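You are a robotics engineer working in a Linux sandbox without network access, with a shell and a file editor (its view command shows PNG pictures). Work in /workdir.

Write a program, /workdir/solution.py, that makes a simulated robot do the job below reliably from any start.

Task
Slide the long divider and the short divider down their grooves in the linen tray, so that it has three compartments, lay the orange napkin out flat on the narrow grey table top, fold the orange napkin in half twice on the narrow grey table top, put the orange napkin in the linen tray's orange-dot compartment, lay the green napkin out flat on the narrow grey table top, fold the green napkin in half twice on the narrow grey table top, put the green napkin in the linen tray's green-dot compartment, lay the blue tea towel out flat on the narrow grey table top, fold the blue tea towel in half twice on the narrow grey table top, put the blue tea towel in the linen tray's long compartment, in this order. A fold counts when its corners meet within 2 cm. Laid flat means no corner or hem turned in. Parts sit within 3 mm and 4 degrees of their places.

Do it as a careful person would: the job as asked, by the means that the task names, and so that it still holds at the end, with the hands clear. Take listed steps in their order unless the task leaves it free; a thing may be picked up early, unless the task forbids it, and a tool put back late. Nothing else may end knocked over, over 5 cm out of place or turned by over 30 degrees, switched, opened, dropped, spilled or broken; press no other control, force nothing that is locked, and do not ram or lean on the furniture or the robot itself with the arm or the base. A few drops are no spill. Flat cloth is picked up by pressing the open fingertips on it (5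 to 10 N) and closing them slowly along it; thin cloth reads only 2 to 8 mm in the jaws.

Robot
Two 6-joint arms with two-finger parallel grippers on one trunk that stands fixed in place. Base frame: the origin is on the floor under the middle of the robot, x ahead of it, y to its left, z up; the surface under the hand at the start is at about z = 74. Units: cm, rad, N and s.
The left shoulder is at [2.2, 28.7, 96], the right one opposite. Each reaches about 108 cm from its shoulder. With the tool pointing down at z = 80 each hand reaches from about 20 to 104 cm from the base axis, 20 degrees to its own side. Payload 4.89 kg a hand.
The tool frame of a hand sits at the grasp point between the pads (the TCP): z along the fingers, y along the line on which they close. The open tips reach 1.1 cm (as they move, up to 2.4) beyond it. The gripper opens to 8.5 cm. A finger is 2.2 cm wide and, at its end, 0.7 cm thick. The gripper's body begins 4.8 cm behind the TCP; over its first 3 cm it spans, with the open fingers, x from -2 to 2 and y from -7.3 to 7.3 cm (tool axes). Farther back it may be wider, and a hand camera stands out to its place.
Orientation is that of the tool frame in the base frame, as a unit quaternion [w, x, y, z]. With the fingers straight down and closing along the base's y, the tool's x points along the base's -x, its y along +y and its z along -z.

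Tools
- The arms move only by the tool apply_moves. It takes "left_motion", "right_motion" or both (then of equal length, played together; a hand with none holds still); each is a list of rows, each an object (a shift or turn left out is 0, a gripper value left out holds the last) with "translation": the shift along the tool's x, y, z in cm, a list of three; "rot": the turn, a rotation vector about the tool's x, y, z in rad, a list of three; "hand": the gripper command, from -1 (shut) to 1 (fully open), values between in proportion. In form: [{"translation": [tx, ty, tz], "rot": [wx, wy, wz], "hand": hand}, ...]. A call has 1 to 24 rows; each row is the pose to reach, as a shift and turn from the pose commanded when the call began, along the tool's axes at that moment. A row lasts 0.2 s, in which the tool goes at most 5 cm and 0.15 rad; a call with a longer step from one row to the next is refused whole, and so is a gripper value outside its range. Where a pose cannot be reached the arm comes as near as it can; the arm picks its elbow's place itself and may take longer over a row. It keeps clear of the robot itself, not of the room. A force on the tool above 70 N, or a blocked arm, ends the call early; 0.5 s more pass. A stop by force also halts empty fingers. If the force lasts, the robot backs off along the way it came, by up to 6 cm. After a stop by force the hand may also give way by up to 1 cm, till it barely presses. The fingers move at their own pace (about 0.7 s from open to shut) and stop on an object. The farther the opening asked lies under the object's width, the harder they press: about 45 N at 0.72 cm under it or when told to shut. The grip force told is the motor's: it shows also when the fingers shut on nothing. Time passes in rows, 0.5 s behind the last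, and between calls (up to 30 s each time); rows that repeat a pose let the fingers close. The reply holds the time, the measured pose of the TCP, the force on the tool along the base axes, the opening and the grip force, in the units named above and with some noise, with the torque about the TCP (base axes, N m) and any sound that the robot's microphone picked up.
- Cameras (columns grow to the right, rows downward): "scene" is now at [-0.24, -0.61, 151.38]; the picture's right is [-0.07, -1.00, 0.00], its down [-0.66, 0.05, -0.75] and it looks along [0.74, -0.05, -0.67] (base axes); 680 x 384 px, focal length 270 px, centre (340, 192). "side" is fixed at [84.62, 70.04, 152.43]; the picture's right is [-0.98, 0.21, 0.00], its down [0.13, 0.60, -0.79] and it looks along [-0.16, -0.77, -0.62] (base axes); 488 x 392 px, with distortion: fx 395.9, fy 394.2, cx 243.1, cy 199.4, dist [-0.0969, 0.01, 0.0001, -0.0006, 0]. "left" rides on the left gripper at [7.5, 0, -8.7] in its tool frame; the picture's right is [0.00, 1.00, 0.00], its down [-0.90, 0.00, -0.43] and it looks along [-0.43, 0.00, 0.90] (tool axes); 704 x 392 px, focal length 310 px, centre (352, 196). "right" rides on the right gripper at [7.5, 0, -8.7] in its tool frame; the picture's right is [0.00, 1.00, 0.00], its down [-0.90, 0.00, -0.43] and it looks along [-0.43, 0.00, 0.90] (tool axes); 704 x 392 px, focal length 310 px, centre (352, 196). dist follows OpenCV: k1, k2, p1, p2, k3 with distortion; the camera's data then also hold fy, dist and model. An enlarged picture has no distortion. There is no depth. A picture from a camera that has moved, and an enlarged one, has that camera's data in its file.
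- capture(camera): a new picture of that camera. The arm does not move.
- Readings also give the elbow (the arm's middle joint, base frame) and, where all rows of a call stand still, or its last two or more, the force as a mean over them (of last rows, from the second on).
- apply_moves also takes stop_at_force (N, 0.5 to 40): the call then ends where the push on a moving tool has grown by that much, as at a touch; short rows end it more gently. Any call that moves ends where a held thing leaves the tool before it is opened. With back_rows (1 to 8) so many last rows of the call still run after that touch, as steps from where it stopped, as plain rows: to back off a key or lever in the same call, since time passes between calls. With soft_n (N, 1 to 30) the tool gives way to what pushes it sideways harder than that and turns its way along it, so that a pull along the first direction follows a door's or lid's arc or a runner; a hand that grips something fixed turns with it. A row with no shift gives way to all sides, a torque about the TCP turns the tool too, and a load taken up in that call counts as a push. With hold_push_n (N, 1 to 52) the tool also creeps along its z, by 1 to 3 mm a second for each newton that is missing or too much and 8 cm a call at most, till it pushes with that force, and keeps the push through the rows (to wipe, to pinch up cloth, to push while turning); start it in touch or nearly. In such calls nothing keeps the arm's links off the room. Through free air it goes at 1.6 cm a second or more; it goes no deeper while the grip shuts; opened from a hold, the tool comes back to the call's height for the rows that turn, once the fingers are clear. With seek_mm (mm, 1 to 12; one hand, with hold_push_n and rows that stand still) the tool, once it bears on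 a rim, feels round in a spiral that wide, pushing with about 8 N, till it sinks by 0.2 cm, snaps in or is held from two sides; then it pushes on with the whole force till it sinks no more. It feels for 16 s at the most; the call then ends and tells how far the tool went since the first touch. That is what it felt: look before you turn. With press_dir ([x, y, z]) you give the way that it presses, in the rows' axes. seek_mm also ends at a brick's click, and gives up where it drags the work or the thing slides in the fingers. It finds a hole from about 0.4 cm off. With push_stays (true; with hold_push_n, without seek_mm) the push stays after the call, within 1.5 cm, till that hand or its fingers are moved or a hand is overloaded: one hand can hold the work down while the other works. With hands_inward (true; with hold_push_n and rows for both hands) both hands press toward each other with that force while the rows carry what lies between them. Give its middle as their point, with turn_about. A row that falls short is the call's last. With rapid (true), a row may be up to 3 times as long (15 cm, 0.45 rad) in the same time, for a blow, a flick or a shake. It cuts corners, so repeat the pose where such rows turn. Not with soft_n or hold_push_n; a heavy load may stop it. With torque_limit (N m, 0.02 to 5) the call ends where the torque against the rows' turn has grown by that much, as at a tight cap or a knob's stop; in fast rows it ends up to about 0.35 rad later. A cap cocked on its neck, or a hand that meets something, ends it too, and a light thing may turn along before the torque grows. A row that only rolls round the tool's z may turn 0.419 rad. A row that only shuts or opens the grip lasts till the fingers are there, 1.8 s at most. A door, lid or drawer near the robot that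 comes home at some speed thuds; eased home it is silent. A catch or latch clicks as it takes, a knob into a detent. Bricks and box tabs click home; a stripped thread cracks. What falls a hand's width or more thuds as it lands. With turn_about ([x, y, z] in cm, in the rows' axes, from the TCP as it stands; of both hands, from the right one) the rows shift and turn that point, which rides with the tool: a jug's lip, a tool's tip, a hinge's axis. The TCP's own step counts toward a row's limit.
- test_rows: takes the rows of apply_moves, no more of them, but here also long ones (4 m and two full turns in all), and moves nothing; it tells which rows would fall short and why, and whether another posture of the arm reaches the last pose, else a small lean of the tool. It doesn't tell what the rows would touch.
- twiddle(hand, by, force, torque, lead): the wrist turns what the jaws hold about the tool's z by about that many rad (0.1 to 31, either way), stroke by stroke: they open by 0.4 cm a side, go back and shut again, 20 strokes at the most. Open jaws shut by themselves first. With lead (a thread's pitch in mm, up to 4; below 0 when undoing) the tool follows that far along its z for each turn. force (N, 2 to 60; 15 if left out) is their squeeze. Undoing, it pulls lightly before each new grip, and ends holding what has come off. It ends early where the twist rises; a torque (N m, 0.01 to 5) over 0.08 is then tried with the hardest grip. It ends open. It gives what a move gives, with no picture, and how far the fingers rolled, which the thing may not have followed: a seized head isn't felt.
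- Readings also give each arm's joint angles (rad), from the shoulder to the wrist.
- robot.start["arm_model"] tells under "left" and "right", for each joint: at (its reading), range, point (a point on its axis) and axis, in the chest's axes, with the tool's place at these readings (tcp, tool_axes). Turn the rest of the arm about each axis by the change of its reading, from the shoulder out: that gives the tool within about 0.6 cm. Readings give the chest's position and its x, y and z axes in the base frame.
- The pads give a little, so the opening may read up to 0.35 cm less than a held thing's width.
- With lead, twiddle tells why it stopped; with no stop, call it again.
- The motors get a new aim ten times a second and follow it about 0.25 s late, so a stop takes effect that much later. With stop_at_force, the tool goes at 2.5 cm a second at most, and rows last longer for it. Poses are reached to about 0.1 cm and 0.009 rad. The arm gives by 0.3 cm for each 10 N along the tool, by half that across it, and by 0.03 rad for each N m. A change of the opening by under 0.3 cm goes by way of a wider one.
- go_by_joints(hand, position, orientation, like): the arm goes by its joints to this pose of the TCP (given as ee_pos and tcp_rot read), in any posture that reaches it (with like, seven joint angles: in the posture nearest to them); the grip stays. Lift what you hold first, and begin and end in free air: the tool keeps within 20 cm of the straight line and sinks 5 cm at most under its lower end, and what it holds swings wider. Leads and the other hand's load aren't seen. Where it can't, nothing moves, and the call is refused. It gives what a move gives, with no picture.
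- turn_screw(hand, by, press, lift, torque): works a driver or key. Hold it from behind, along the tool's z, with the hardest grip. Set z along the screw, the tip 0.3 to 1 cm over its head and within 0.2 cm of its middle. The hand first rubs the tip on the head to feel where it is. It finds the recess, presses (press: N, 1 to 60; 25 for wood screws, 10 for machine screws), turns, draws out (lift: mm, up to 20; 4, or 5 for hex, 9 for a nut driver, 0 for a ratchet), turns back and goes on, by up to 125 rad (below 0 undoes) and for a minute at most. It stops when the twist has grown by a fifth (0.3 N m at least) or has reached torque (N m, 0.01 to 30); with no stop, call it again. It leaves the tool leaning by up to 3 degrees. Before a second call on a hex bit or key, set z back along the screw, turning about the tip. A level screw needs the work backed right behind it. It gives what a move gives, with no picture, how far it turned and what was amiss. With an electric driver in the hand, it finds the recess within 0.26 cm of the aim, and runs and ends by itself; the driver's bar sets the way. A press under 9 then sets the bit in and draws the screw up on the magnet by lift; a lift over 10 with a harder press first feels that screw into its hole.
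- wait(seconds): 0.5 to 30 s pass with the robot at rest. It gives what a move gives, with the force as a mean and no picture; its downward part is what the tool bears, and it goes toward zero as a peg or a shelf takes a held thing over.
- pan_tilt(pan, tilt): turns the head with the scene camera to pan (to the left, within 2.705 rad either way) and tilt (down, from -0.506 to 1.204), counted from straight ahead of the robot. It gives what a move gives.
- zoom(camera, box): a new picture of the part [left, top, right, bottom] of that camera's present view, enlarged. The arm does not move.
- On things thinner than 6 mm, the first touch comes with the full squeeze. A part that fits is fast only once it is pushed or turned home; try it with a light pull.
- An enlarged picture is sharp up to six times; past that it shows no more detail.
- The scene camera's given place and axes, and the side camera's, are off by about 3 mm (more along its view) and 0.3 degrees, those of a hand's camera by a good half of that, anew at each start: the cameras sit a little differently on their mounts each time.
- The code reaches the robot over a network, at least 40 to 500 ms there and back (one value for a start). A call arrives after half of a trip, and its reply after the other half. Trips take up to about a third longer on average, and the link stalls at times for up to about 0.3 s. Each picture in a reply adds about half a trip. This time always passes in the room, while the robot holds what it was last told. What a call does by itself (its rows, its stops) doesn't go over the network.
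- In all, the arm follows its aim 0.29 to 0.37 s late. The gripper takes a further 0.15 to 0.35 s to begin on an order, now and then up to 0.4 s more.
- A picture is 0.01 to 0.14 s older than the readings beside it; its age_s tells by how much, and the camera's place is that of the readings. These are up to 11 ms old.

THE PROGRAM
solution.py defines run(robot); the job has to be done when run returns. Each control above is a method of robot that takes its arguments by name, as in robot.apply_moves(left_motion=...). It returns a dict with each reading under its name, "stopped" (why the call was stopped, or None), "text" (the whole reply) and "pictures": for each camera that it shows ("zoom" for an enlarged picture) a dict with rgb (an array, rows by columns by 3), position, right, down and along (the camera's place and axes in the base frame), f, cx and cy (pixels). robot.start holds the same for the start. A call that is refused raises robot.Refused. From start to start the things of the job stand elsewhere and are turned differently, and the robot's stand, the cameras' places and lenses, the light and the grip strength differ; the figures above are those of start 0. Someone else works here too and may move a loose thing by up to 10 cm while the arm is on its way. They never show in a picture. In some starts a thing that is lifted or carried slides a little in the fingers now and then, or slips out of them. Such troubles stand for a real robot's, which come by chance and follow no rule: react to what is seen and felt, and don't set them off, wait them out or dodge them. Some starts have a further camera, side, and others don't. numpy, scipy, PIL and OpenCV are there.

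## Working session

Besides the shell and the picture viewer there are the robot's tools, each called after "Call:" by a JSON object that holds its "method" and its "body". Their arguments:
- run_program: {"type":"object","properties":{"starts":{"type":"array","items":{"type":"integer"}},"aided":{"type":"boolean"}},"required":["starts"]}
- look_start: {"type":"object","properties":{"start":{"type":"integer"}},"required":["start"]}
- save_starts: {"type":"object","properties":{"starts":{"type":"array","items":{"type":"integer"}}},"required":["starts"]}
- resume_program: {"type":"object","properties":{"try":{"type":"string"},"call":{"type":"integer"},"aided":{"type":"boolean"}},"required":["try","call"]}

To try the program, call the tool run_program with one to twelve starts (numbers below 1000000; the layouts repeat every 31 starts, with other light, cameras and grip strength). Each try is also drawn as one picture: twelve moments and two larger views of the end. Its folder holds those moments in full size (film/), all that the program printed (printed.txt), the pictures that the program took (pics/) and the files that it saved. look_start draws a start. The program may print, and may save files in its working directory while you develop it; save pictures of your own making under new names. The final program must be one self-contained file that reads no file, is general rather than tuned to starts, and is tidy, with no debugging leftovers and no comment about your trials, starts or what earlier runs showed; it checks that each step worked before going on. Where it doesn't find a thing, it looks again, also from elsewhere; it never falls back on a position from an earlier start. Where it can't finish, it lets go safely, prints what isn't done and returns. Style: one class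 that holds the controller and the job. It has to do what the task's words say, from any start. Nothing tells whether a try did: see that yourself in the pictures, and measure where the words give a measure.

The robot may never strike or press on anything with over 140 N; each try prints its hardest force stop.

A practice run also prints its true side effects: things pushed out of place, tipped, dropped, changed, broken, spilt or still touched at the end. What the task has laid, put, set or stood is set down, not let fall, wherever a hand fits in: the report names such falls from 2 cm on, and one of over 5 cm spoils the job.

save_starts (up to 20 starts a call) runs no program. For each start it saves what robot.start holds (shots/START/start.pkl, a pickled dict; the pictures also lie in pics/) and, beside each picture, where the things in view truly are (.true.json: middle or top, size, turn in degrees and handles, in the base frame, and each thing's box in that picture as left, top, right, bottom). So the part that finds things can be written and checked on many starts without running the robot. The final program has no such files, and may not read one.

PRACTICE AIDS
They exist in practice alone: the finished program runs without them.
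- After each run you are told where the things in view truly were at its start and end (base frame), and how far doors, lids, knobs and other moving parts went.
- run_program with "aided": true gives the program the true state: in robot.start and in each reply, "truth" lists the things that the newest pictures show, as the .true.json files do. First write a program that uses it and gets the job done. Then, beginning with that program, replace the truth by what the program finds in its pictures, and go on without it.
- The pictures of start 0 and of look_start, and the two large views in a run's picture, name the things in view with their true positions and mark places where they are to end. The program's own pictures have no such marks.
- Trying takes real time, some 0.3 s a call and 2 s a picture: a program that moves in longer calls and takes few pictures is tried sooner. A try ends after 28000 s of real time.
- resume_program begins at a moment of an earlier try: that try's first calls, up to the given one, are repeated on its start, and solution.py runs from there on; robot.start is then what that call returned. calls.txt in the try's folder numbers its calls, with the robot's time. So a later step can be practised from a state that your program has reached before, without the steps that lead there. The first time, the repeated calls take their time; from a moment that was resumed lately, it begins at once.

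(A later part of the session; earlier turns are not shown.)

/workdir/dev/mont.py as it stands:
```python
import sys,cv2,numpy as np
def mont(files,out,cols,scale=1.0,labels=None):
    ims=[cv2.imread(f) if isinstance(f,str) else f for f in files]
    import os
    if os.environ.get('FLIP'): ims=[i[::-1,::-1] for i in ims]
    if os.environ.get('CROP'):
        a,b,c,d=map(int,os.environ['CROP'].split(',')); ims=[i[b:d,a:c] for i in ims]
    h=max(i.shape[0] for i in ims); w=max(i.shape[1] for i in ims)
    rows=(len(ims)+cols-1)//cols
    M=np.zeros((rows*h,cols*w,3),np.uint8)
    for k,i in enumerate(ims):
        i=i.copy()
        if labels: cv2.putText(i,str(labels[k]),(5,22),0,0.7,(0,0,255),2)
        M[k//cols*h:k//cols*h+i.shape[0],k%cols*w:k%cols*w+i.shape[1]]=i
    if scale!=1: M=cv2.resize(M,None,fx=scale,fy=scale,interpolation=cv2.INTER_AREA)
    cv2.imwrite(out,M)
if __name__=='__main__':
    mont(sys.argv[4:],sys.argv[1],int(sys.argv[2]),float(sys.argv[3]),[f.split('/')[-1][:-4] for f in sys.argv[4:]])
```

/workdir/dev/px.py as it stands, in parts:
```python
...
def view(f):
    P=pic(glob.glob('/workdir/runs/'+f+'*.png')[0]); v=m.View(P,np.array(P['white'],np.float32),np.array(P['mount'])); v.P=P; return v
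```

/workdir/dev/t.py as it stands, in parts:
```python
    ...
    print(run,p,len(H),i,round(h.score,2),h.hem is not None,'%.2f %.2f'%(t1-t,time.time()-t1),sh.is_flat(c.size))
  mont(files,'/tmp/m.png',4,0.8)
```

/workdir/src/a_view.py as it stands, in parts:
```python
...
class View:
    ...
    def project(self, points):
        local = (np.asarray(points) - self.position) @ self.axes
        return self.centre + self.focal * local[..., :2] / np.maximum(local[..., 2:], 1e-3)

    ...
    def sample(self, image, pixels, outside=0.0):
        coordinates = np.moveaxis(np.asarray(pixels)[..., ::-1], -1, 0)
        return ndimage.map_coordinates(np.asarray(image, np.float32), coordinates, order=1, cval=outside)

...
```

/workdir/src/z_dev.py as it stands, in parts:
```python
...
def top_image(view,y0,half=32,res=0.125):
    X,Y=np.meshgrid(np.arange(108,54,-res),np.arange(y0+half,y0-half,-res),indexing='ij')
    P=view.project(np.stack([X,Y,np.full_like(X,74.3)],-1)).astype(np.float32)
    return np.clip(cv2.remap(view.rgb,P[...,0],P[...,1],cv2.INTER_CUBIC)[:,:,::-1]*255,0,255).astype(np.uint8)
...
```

```bash
cd /workdir; for k in 3 14 6; do echo "== $k"; tail -n 32 runs/026_start$k/log.txt | grep -v "^    [~a-z]" | cut -c1-230; done
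```

```text
== 3
  37.5   113 c20 p7 refit [0.05, 0.04, -0.0] 0.83
  42.6   126 c23 p7 settled [0.01, -0.02, 1.66, 0.05, 0.12, 0.03] 1.0
  44.2   133 c24 p7    step [-0.01, 0.07, 4.99, 0.0, 0.01, 0.0] [0.2, 0.1, -0.4] -0.01 -0.07
  45.3   136 c25 p7    step [-0.0, 0.07, 4.87, 0.0, 0.01, 0.0] [0.3, -0.4, -0.1] -0.01 -0.03
  46.3   139 c26 p7    step [0.01, 0.16, 4.66, 0.0, 0.01, 0.0] [0.7, -0.3, -0.8] -0.09 -0.08
  47.3   143 c27 p7    step [0.13, 0.11, 4.43, 0.0, 0.01, 0.0] [-0.1, -0.8, 0.2] -0.03 -0.06
  48.4   146 c28 p7    step [0.11, 0.1, 4.29, 0.0, 0.01, 0.0] [0.6, 0.2, -0.5] -0.04 -0.04
  49.4   150 c29 p7    step [0.02, 0.14, 4.07, 0.0, 0.01, 0.0] [0.4, 0.1, -1.6] 0.04 -0.04
  50.4   152 c30 p7    step [0.02, 0.11, 3.98, 0.0, 0.01, 0.0] [-0.5, -0.1, -0.7] -0.03 -0.03
  51.5   156 c31 p7    step [0.02, 0.12, 3.74, 0.0, 0.01, 0.0] [0.1, 0.2, -0.5] -0.01 -0.04
  52.5   160 c32 p7    step [0.01, 0.12, 3.48, 0.0, 0.01, 0.0] [-0.8, -0.1, -0.5] -0.02 -0.04
  53.5   162 c33 p7    step [0.01, 0.11, 3.46, 0.0, 0.01, 0.0] [-0.6, -0.8, -1.3] -0.01 -0.03
  53.5   162 c33 p7 PROBE None
  55.9   173 c34 p7 down [0.02, 0.06, 0.58, 0.0, 0.02, 0.0] [-0.5, 0.6, 0.1] [-0.04, -0.21, -0.02]
  57.6   177 c35 p7 home [0.02, 0.07, 0.1, 0.0, 0.01, 0.0] [0.6, -0.4, 0.4]
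  63.6   193 c39 p8 seated? [[1.0, 1.0], [0.0, 0.0]]
  67.2   204 c41 p9 spot [74.0, -8.5, 3.08] 0.95
  70.3   211 c43 p10 divider [74.12, -8.2, 3.06] [0.61, 17.24] 17.24 1.0
  78.0   229 c46 p10 held right [74.07, -7.99, 76.2, 1.49, 0.01, 0.0] F [0.04, -0.31, -0.15] gap 0.61 gf 19.8
  86.1   254 c49 p10    STOP stopped in row 23 (right hand): the held thing left the tool; the commanded pose is now the measured one
  86.1   254 c49 p10    SOUND thud
  86.1   254 c49 p10 Traceback (most recent call last):
  File "solution.py", line 1442, in run
  File "solution.py", line 951, in fit_divider
  File "solution.py", line 679, in move
<run_path>.Trouble: stopped in row 23 (right hand): the held thing left the tool; the commanded pose is now the measured one

== 14
  78.5   229 c47 p10 divider [70.16, -19.61, 3.01] [1.16, 17.24] 17.27 0.82
  86.2   239 c50 p10 held right [70.12, -19.69, 76.1, 1.44, -0.0, -0.0] F [0.01, 0.13, 0.18] gap 0.61 gf 29.2
  91.6   251 c54 p11 refit [-0.2, -0.04, -0.0] 0.74
 100.5   267 c59 p11 settled [-0.04, 0.01, 1.04, 0.01, -0.01, 0.02] 0.4
 102.0   269 c60 p11    step [-0.04, -0.0, 5.03, 0.0, -0.0, 0.0] [0.4, 0.1, 0.1] 0.03 0.02
 103.0   271 c61 p11    step [-0.03, -0.01, 4.81, 0.0, -0.0, 0.0] [-0.2, 0.1, 0.1] 0.01 0.01
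 104.1   274 c62 p11    step [-0.05, -0.0, 4.58, 0.0, -0.0, 0.0] [-1.3, 0.2, -0.6] -0.01 -0.01
 105.1   276 c63 p11    step [-0.02, -0.01, 4.48, 0.0, -0.0, 0.0] [0.2, 0.2, -0.2] 0.02 0.01
 106.3   278 c64 p11    step [-0.03, 0.01, 4.26, 0.0, -0.0, 0.0] [0.0, -0.3, -0.2] -0.03 0.0
 107.3   279 c65 p11    step [-0.04, 0.01, 4.18, 0.0, -0.0, 0.0] [0.0, 0.2, 0.0] 0.01 -0.03
 108.3   281 c66 p11    step [-0.01, -0.01, 3.83, 0.0, -0.0, 0.0] [0.0, 0.1, -0.5] -0.02 -0.02
 109.4   283 c67 p11    step [-0.02, -0.0, 3.74, 0.0, -0.0, 0.0] [0.7, 0.5, 0.2] 0.03 0.01
 110.5   286 c68 p11    step [-0.01, -0.0, 3.6, 0.0, -0.0, 0.0] [-0.6, -0.8, 0.2] 0.02 0.0
 111.5   287 c69 p11    step [-0.02, -0.0, 3.39, 0.0, -0.0, 0.0] [-0.3, -0.3, 0.2] 0.01 -0.03
 111.5   287 c69 p11 PROBE None
 113.9   292 c70 p11 down [-0.03, -0.0, 0.58, 0.0, -0.0, 0.0] [0.9, -0.1, 0.0] [0.02, -0.02, -0.02]
 115.4   295 c71 p11 home [0.0, -0.02, 0.0, 0.0, -0.0, 0.0] [-2.0, -0.5, 8.9]
 122.0   305 c75 p12 seated? [[1.0, 1.0], [0.0, 0.11]]
 125.4   311 c77 p13 stand [68.5, -19.5, 3.0] 0.95
 128.0   315 c79 p14 stand [68.5, -19.25, 3.0] 0.95
 136.1   324 c82 p14 gripped right [67.81, -23.77, 73.84, 1.42, 0.0, -0.0] F [0.04, 0.19, 0.05] gap 5.43 gf 29.9
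 139.2   331 c83 p14    STOP stopped in row 12 (right hand): the held thing left the tool; the commanded pose is now the measured one
 139.2   331 c83 p14 Traceback (most recent call last):
  File "solution.py", line 1444, in run
  File "solution.py", line 991, in carry_stand
  File "solution.py", line 679, in move
<run_path>.Trouble: stopped in row 12 (right hand): the held thing left the tool; the commanded pose is now the measured one

== 6
   0.0     0 c0 p0 variant blue tea towel
  22.0    59 c11 p5 tray [84.72, -63.9, 4.55] 0.98 [-0.16, 0.04, 0.22] [-0.01, 0.12, 0.01]
  22.0    60 c11 p5 spot [70.25, -12.5, 0.12] 0.9
  27.4    75 c13 p6 divider [70.19, -11.72, 0.14] [0.6, 35.1] 35.09 0.99
  36.7    98 c16 p6 held right [69.34, -5.8, 76.12, 1.71, 0.0, 0.0] F [0.35, 0.28, 0.09] gap 0.6 gf 19.7
  41.4   115 c19 p6    STOP stopped in row 1 (right hand): the held thing left the tool; the commanded pose is now the measured one
  41.4   115 c19 p6 Traceback (most recent call last):
  File "solution.py", line 1442, in run
  File "solution.py", line 951, in fit_divider
  File "solution.py", line 679, in move
<run_path>.Trouble: stopped in row 1 (right hand): the held thing left the tool; the commanded pose is now the measured one
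```

```bash
cd /workdir; cat dev/px.py; cat dev/lib.py | head -40; ls runs/026_start11/ | head -80; grep -l "held thing left" runs/*/log.txt | wc -l
```

```text
import sys; sys.path.insert(0,'/tmp')
from t import *
def view(f):
    P=pic(glob.glob('/workdir/runs/'+f+'*.png')[0]); v=m.View(P,np.array(P['white'],np.float32),np.array(P['mount'])); v.P=P; return v
import sys,glob,json,cv2,numpy as np,time
def load(*parts):
    g={}
    exec(compile(''.join(open(f'/workdir/src/{p}.py').read() for p in parts),'lib','exec'),g); return g
def pic(path):
    m=json.load(open(path[:-4]+'.json')); m['rgb']=cv2.imread(path)[:,:,::-1].copy(); return m
calls.txt
film
film.png
log.txt
p001_left_survey.json
p001_left_survey.png
p002_right_survey.json
p002_right_survey.png
p003_right_look_at.json
p003_right_look_at.png
p004_right_look_at.json
p004_right_look_at.png
p005_right_look_at.json
p005_right_look_at.png
p006_right_look_at.json
p006_right_look_at.png
p007_right_fit_divider.json
p007_right_fit_divider.png
p008_right_look_at.json
p008_right_look_at.png
p009_right_look_at.json
p009_right_look_at.png
p010_right_look_at.json
p010_right_look_at.png
p011_right_fit_divider.json
p011_right_fit_divider.png
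p012_right_look_at.json
p012_right_look_at.png
p013_right_look_at.json
p013_right_look_at.png
p014_right_look_at.json
p014_right_look_at.png
p015_left_survey.json
p015_left_survey.png
p016_right_survey.json
p016_right_survey.png
p017_scene_<module>.json
p017_scene_<module>.png
p018_left_state.json
p018_left_state.png
p019_right_state.json
p019_right_state.png
p020_scene_hang.json
p020_scene_hang.png
p021_left_state.json
p021_left_state.png
p022_right_state.json
p022_right_state.png
p023_scene_hang.json
p023_scene_hang.png
p024_right_opened.json
p024_right_opened.png
p025_right_wiped.json
p025_right_wiped.png
p026_left_state.json
p026_left_state.png
p027_right_state.json
p027_right_state.png
p028_scene_hang.json
p028_scene_hang.png
p029_right_opened.json
p029_right_opened.png
p030_right_wiped.json
p030_right_wiped.png
p031_left_state.json
p031_left_state.png
p032_right_state.json
p032_right_state.png
p033_leftZ_corner.json
p033_leftZ_corner.png
p034_rightZ_corner.json
p034_rightZ_corner.png
p035_left_forward.json
p035_left_forward.png
p036_right_forward.json
p036_right_forward.png
pics
printed.txt
solution.py
top019.png
29
```

```bash
cd /workdir; for f in runs/*/log.txt; do awk -v f=$f '/ held right| gripped right/{n++; last=$0; inr=1} /area|STATE/{inr=0} /seated\?| put right|PROBE/{inr=0} /held thing left/{ if(inr){print f, "SLIP", $1, "after", last; inr=0} } END{ if(n) print f,"LIFTS",n > "/dev/stderr"}' $f; done 2>/tmp/lifts.txt | cut -c1-200; awk '{s+=$3} END{print s}' /tmp/lifts.txt; awk '{split($1,a,"/"); split(a[2],b,"_"); r[b[1]]=r[b[1]]" "substr(b[2],6)":"$3} END{for(k in r) print k,r[k]}' /tmp/lifts.txt | sort
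```

```text
runs/007_start3/log.txt SLIP 106.2 after  101.5   143 c56 p16 gripped right [73.05, -3.42, 73.86, 1.47, -0.0, -0.0] F [0.23, -0.16, 0.13] gap 5.39 gf 20.9
runs/022_start3/log.txt SLIP 134.6 after  131.3   234 c98 p8 held right [73.9, -8.03, 76.9, 1.47, 0.0, 0.0] F [-0.16, -0.03, 0.03] gap 0.61 gf 18.9
runs/023_start12/log.txt SLIP 43.9 after   33.4    41 c16 p6 held right [68.01, -15.16, 76.15, 1.47, 0.0, -0.0] F [-0.02, 0.0, 0.14] gap 0.59 gf 23.7
runs/026_start14/log.txt SLIP 139.2 after  136.1   324 c82 p14 gripped right [67.81, -23.77, 73.84, 1.42, 0.0, -0.0] F [0.04, 0.19, 0.05] gap 5.43 gf 29.9
runs/026_start3/log.txt SLIP 86.1 after   78.0   229 c46 p10 held right [74.07, -7.99, 76.2, 1.49, 0.01, 0.0] F [0.04, -0.31, -0.15] gap 0.61 gf 19.8
runs/026_start6/log.txt SLIP 41.4 after   36.7    98 c16 p6 held right [69.34, -5.8, 76.12, 1.71, 0.0, 0.0] F [0.35, 0.28, 0.09] gap 0.6 gf 19.7
149
007  0:3 1:3 11:3 2:3 24:3 3:3 4:3 5:3 6:3 7:3 8:3 9:3
008  0:1 1:1 2:1 24:1 3:1 6:1 7:1 8:1 9:1
009  0:1 1:1 13:1 14:1 16:1 17:1 2:1 3:1 4:1 8:1 9:1
019  0:1 1:1 11:1 13:1 14:1 16:1 2:1 3:1 4:1 5:1 6:1 8:1
022  0:2 1:2 11:2 13:2 14:2 16:2 2:2 3:2 4:2 5:2 6:2 8:2
023  1:2 10:2 11:2 12:2 13:2 14:2 17:2 19:2 24:2 3:2 7:2 9:2
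026  0:3 1:3 11:3 12:3 14:3 16:3 2:3 24:3 3:2 4:3 6:1 8:3
```

```bash
cd /workdir; cat > /tmp/a.py <<'EOF'
import sys; sys.path.insert(0,'/tmp')
from px import *
fs=[]
for f in ['026_start11/p035','026_start11/p036','026_start1/p035','026_start2/p039']:
    v=view(f); im=np.ascontiguousarray(m.top_image(v,-15 if '11' in f or 'start2' in f else 0))
    X,Y=np.meshgrid(np.arange(57,64,0.1),np.arange(-40,20,1.0),indexing='ij')
    for x in (60,61): cv2.line(im,(0,int((108-x)*8)),(40,int((108-x)*8)),(0,0,255),1)
    for y in ((-38,-36,0,2) if 'start1/' not in f else (25,27,-28,-30)):
        xs=np.arange(57,64,0.05); p=v.sample(v.value,v.project(np.stack([xs,xs*0+y,xs*0+74],-1))); g=np.gradient(p)
        print(f,y,round(xs[abs(g).argmax()],2),end=' | ')
    print()
    n=f.replace('/','_')+'.png'; cv2.imwrite(n,im); fs.append(n)
mont(fs,'/tmp/m.png',2,1.0)
EOF
python3 /tmp/a.py
```

```text
026_start11/p035 -38 60.15 | 026_start11/p035 -36 60.15 | 026_start11/p035 0 60.2 | 026_start11/p035 2 60.2 | 
026_start11/p036 -38 60.0 | 026_start11/p036 -36 60.0 | 026_start11/p036 0 60.15 | 026_start11/p036 2 60.15 | 
026_start1/p035 25 60.05 | 026_start1/p035 27 60.05 | 026_start1/p035 -28 59.95 | 026_start1/p035 -30 59.95 | 
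026_start2/p039 -38 60.05 | 026_start2/p039 -36 60.05 | 026_start2/p039 0 59.2 | 026_start2/p039 2 60.05 | 
```

View /tmp/m.png

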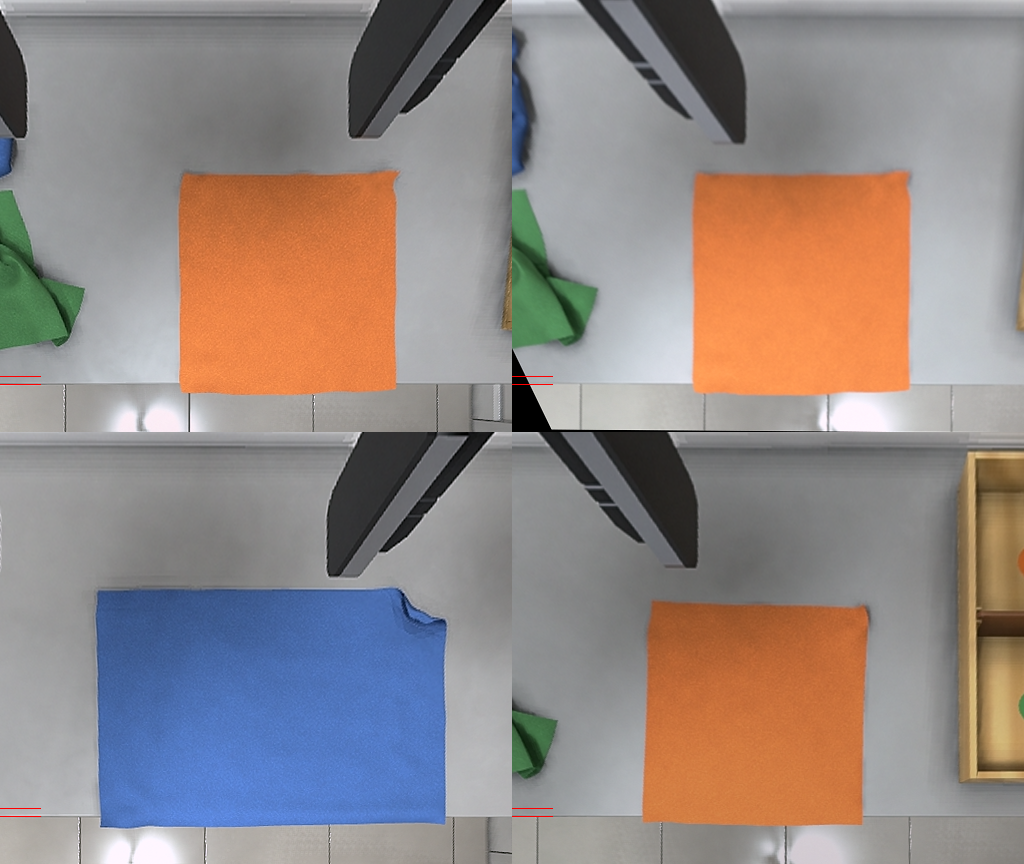

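```bash
cd /workdir; python3 dev/mont.py /tmp/m.png 4 0.75 runs/026_start16/top*.png runs/026_start24/top*.png; python3 dev/mont.py /tmp/m2.png 4 0.75 runs/026_start4/top*.png runs/026_start0/top0{19,24,29,31,33,36,38,43}.png; ls old; grep -n "def slide" -A22 old/d_cloth*2*.py | head -60
```

```text
a_xcloth_v1.py
a_xcloth_v2.py
c_rigid_v1.py
d_cloth_v1.py
d_cloth_v2.py
28:    def slide(self, strokes):
29-        """Drags a cloth along the table under shut finger tips: hand -> (from, to)."""
30-        starts = {hand: within_reach(hand, pose(start, TABLE_Z + 0.7, 0.3 * -SIDE[hand]))
31-                  for hand, (start, _) in strokes.items()}
32-        self.move(**{hand: [(shifted(start, dz=5), 0), start] for hand, start in starts.items()})
33-        count = int(max(norm(end - start) for start, end in strokes.values()) / 1.6) + 1
34-        parts = np.concatenate([np.zeros(4), np.linspace(0, 1, count + 1)[1:]])
35-        self.play({hand: ([shifted(starts[hand], *part * (end - start)) for part in parts], [None] * len(parts))
36-                   for hand, (start, end) in strokes.items()}, hold_push_n=4)
37-
38-    def move_heap(self, hand, shape, goal, floor=TABLE_Z):
39-        grasp = within_reach(hand, pose(shape.centre, TABLE_Z + 0.3, arm_bearing(hand, shape.centre)))
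40-        self.move(**{hand: [(shifted(grasp, dz=10), 6), shifted(grasp, dz=2.5)]})
41-        self.feel(hand, grasp, 5)
42-        self.set_gap(0, hand)
43-        put = pose(goal, floor + 3, arm_bearing(hand, np.array(goal)))
44-        self.move(**{hand: [shifted(grasp, dz=24), shifted(put, dz=21), put]})
45-        self.set_gap(6, hand)
46-        self.rise(90, hand)
47-
48-    # ------------------------------------------------------------ laying out flat
49-
50-    @staticmethod
```

View /tmp/m.png

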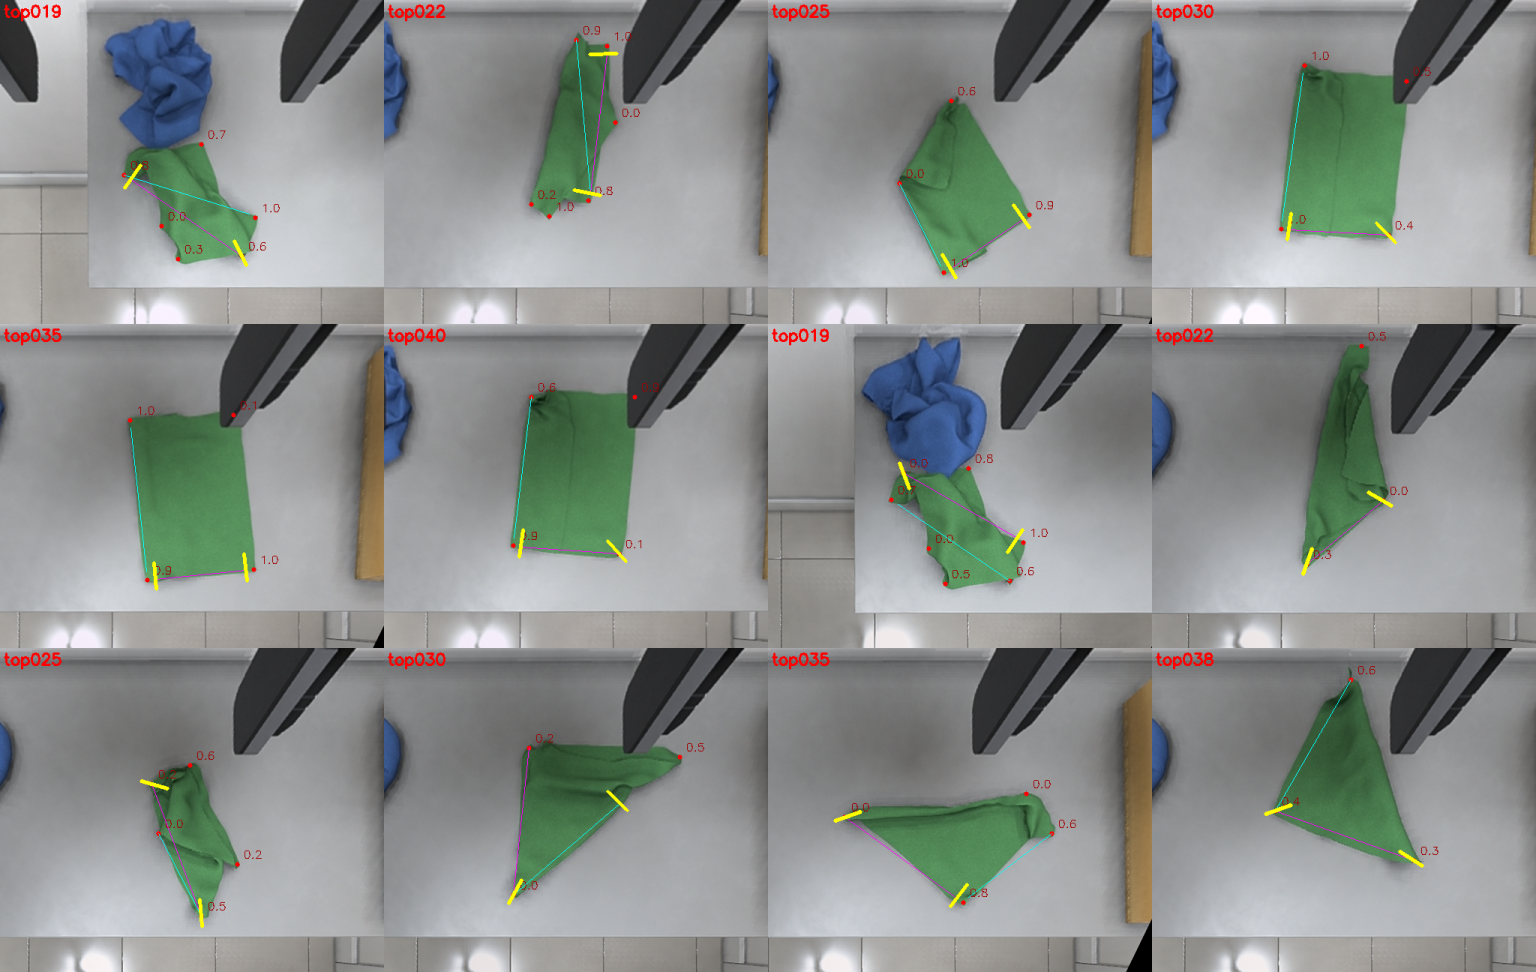

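View /tmp/m2.png

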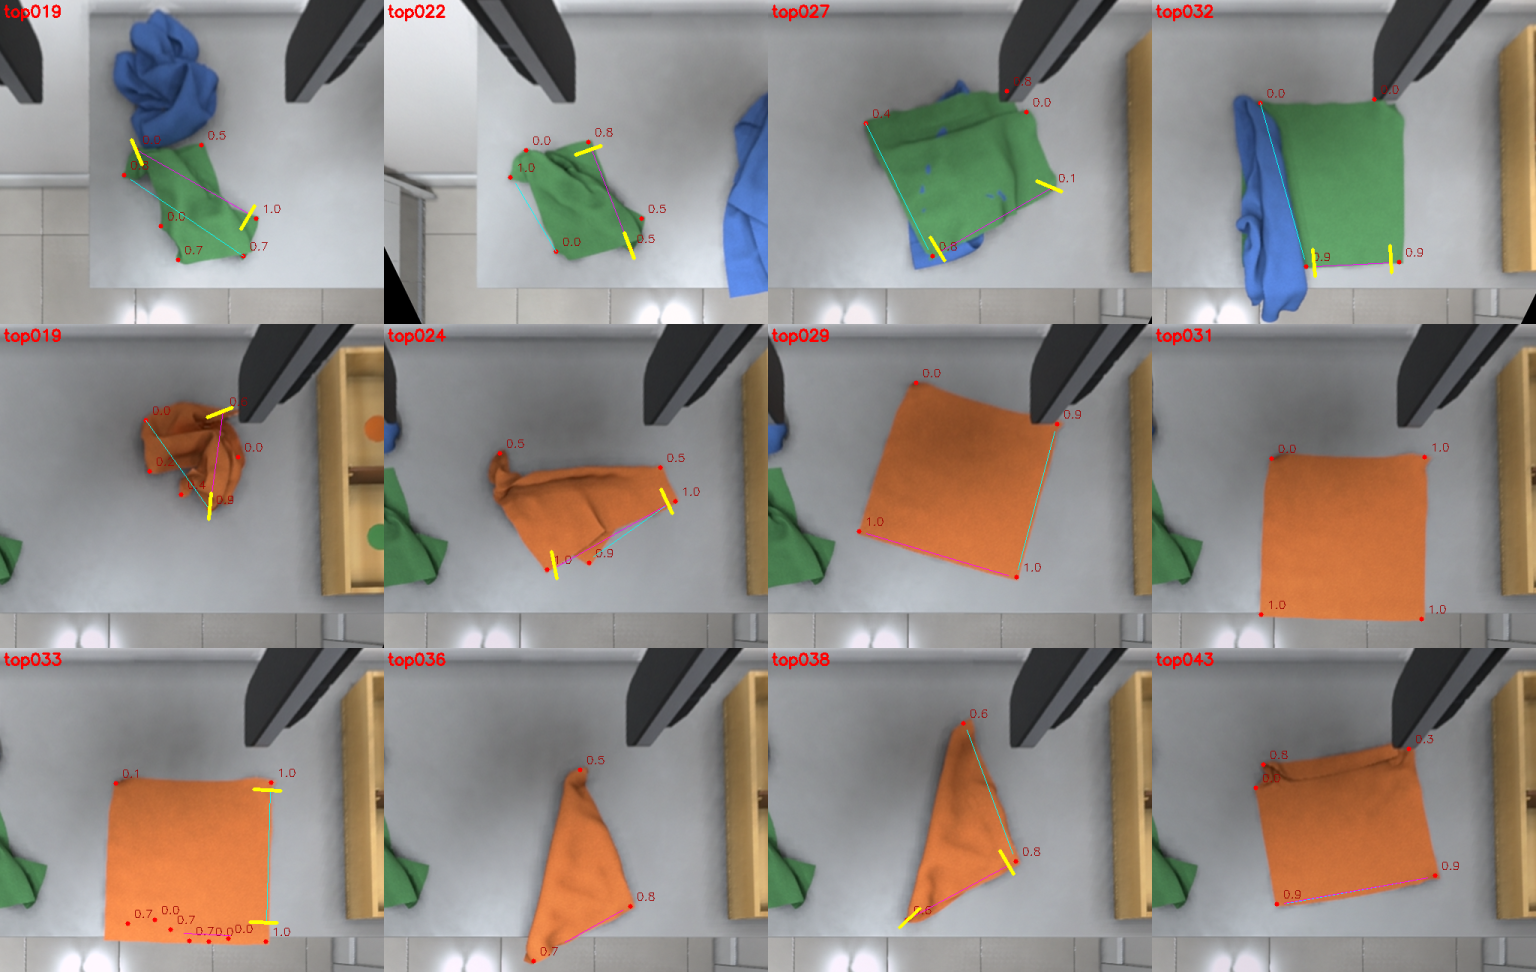

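```bash
cd /workdir; FLIP=1 python3 dev/mont.py /tmp/m.png 4 0.55 runs/026_start11/p0{29,30,33,34}*.png runs/026_start2/p0{26,27,34,35}*.png runs/026_start0/p0{26,27,40,41}*.png runs/026_start1/p0{26,27,31,32}*.png; cat > /tmp/a.py <<'EOF'
import sys; sys.path.insert(0,'/tmp')
from px import *
for f in ['026_start0/p032','026_start0/p033','026_start0/p031']:
    v=view(f)
    for p in [(61,-12),(62,-8),(64,-12),(70,-12),(80,-12)]:
        px=v.project(np.array([[*p,74.2]])); u,w=px[0].round().astype(int)
        print(f,p,v.P['rgb'][w,u],v.rgb[w,u].round(2),v.hue[w,u].round(1),v.saturation[w,u].round(2),v.P['white'])
for f in ['026_start12/p018','026_start12/p019']:
    v=view(f)
    for p in [(89,-28),(87,-73),(87,-80),(80,-80),(92,-80)]:
        px=v.project(np.array([[*p,74.3]])); u,w=px[0].round().astype(int)
        if 0<=u<704: print(f,p,v.P['rgb'][w,u],v.rgb[w,u].round(2),v.hue[w,u].round(1),v.saturation[w,u].round(2),v.P['white'])
EOF
python3 /tmp/a.py; FLIP=1 python3 dev/mont.py /tmp/m2.png 2 1 runs/026_start0/p03{2,3}*.png runs/026_start12/p01{8,9}*.png
```

```text
026_start0/p032 (61, -12) [243 145  78] [0.97 0.55 0.31] 22.4 0.68 [1.0133945941925049, 0.9753872156143188, 1.0109525918960571]
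026_start0/p032 (62, -8) [247 148  78] [0.98 0.57 0.31] 22.8 0.69 [1.0133945941925049, 0.9753872156143188, 1.0109525918960571]
026_start0/p032 (64, -12) [246 146  79] [0.98 0.56 0.31] 22.4 0.68 [1.0133945941925049, 0.9753872156143188, 1.0109525918960571]
026_start0/p032 (70, -12) [237 140  75] [0.94 0.54 0.3 ] 22.2 0.69 [1.0133945941925049, 0.9753872156143188, 1.0109525918960571]
026_start0/p032 (80, -12) [199 117  62] [0.79 0.45 0.25] 22.3 0.69 [1.0133945941925049, 0.9753872156143188, 1.0109525918960571]
026_start0/p033 (61, -12) [254 180  97] [1.01 0.69 0.38] 29.3 0.62 [1.016160488128662, 0.9747010469436646, 1.0081496238708496]
026_start0/p033 (62, -8) [252 184  97] [1.   0.7  0.38] 31.0 0.61 [1.016160488128662, 0.9747010469436646, 1.0081496238708496]
026_start0/p033 (64, -12) [253 182  96] [1.01 0.7  0.38] 30.2 0.62 [1.016160488128662, 0.9747010469436646, 1.0081496238708496]
026_start0/p033 (70, -12) [255 187 102] [1.02 0.71 0.4 ] 29.4 0.62 [1.016160488128662, 0.9747010469436646, 1.0081496238708496]
026_start0/p033 (80, -12) [250 146  77] [1.   0.56 0.3 ] 22.1 0.69 [1.016160488128662, 0.9747010469436646, 1.0081496238708496]
026_start0/p031 (61, -12) [251 163  86] [1.   0.62 0.34] 26.0 0.65 [1.016160488128662, 0.9747010469436646, 1.0081496238708496]
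026_start0/p031 (62, -8) [255 174  94] [1.02 0.67 0.37] 27.2 0.64 [1.016160488128662, 0.9747010469436646, 1.0081496238708496]
026_start0/p031 (64, -12) [248 162  82] [0.99 0.62 0.32] 26.7 0.66 [1.016160488128662, 0.9747010469436646, 1.0081496238708496]
026_start0/p031 (70, -12) [255 167  88] [1.02 0.64 0.35] 25.8 0.66 [1.016160488128662, 0.9747010469436646, 1.0081496238708496]
026_start0/p031 (80, -12) [237 138  73] [0.94 0.53 0.29] 21.9 0.7 [1.016160488128662, 0.9747010469436646, 1.0081496238708496]
026_start12/p018 (89, -28) [177 100  52] [0.69 0.39 0.21] 22.4 0.7 [0.9990317821502686, 0.9873080849647522, 1.0069178342819214]
026_start12/p018 (87, -73) [91 68 53] [0.36 0.26 0.21] 22.5 0.44 [0.9990317821502686, 0.9873080849647522, 1.0069178342819214]
026_start12/p018 (92, -80) [116  95  60] [0.45 0.37 0.24] 36.1 0.49 [0.9990317821502686, 0.9873080849647522, 1.0069178342819214]
026_start12/p019 (89, -28) [125  66  31] [0.49 0.25 0.13] 21.2 0.74 [0.9912396669387817, 0.9828011989593506, 1.0302796363830566]
026_start12/p019 (87, -73) [98 71 50] [0.38 0.27 0.2 ] 23.9 0.47 [0.9912396669387817, 0.9828011989593506, 1.0302796363830566]
026_start12/p019 (87, -80) [152 122  73] [0.59 0.47 0.29] 35.4 0.5 [0.9912396669387817, 0.9828011989593506, 1.0302796363830566]
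026_start12/p019 (80, -80) [122  93  51] [0.47 0.36 0.21] 34.1 0.56 [0.9912396669387817, 0.9828011989593506, 1.0302796363830566]
026_start12/p019 (92, -80) [174 147  98] [0.68 0.57 0.4 ] 36.6 0.41 [0.9912396669387817, 0.9828011989593506, 1.0302796363830566]
```

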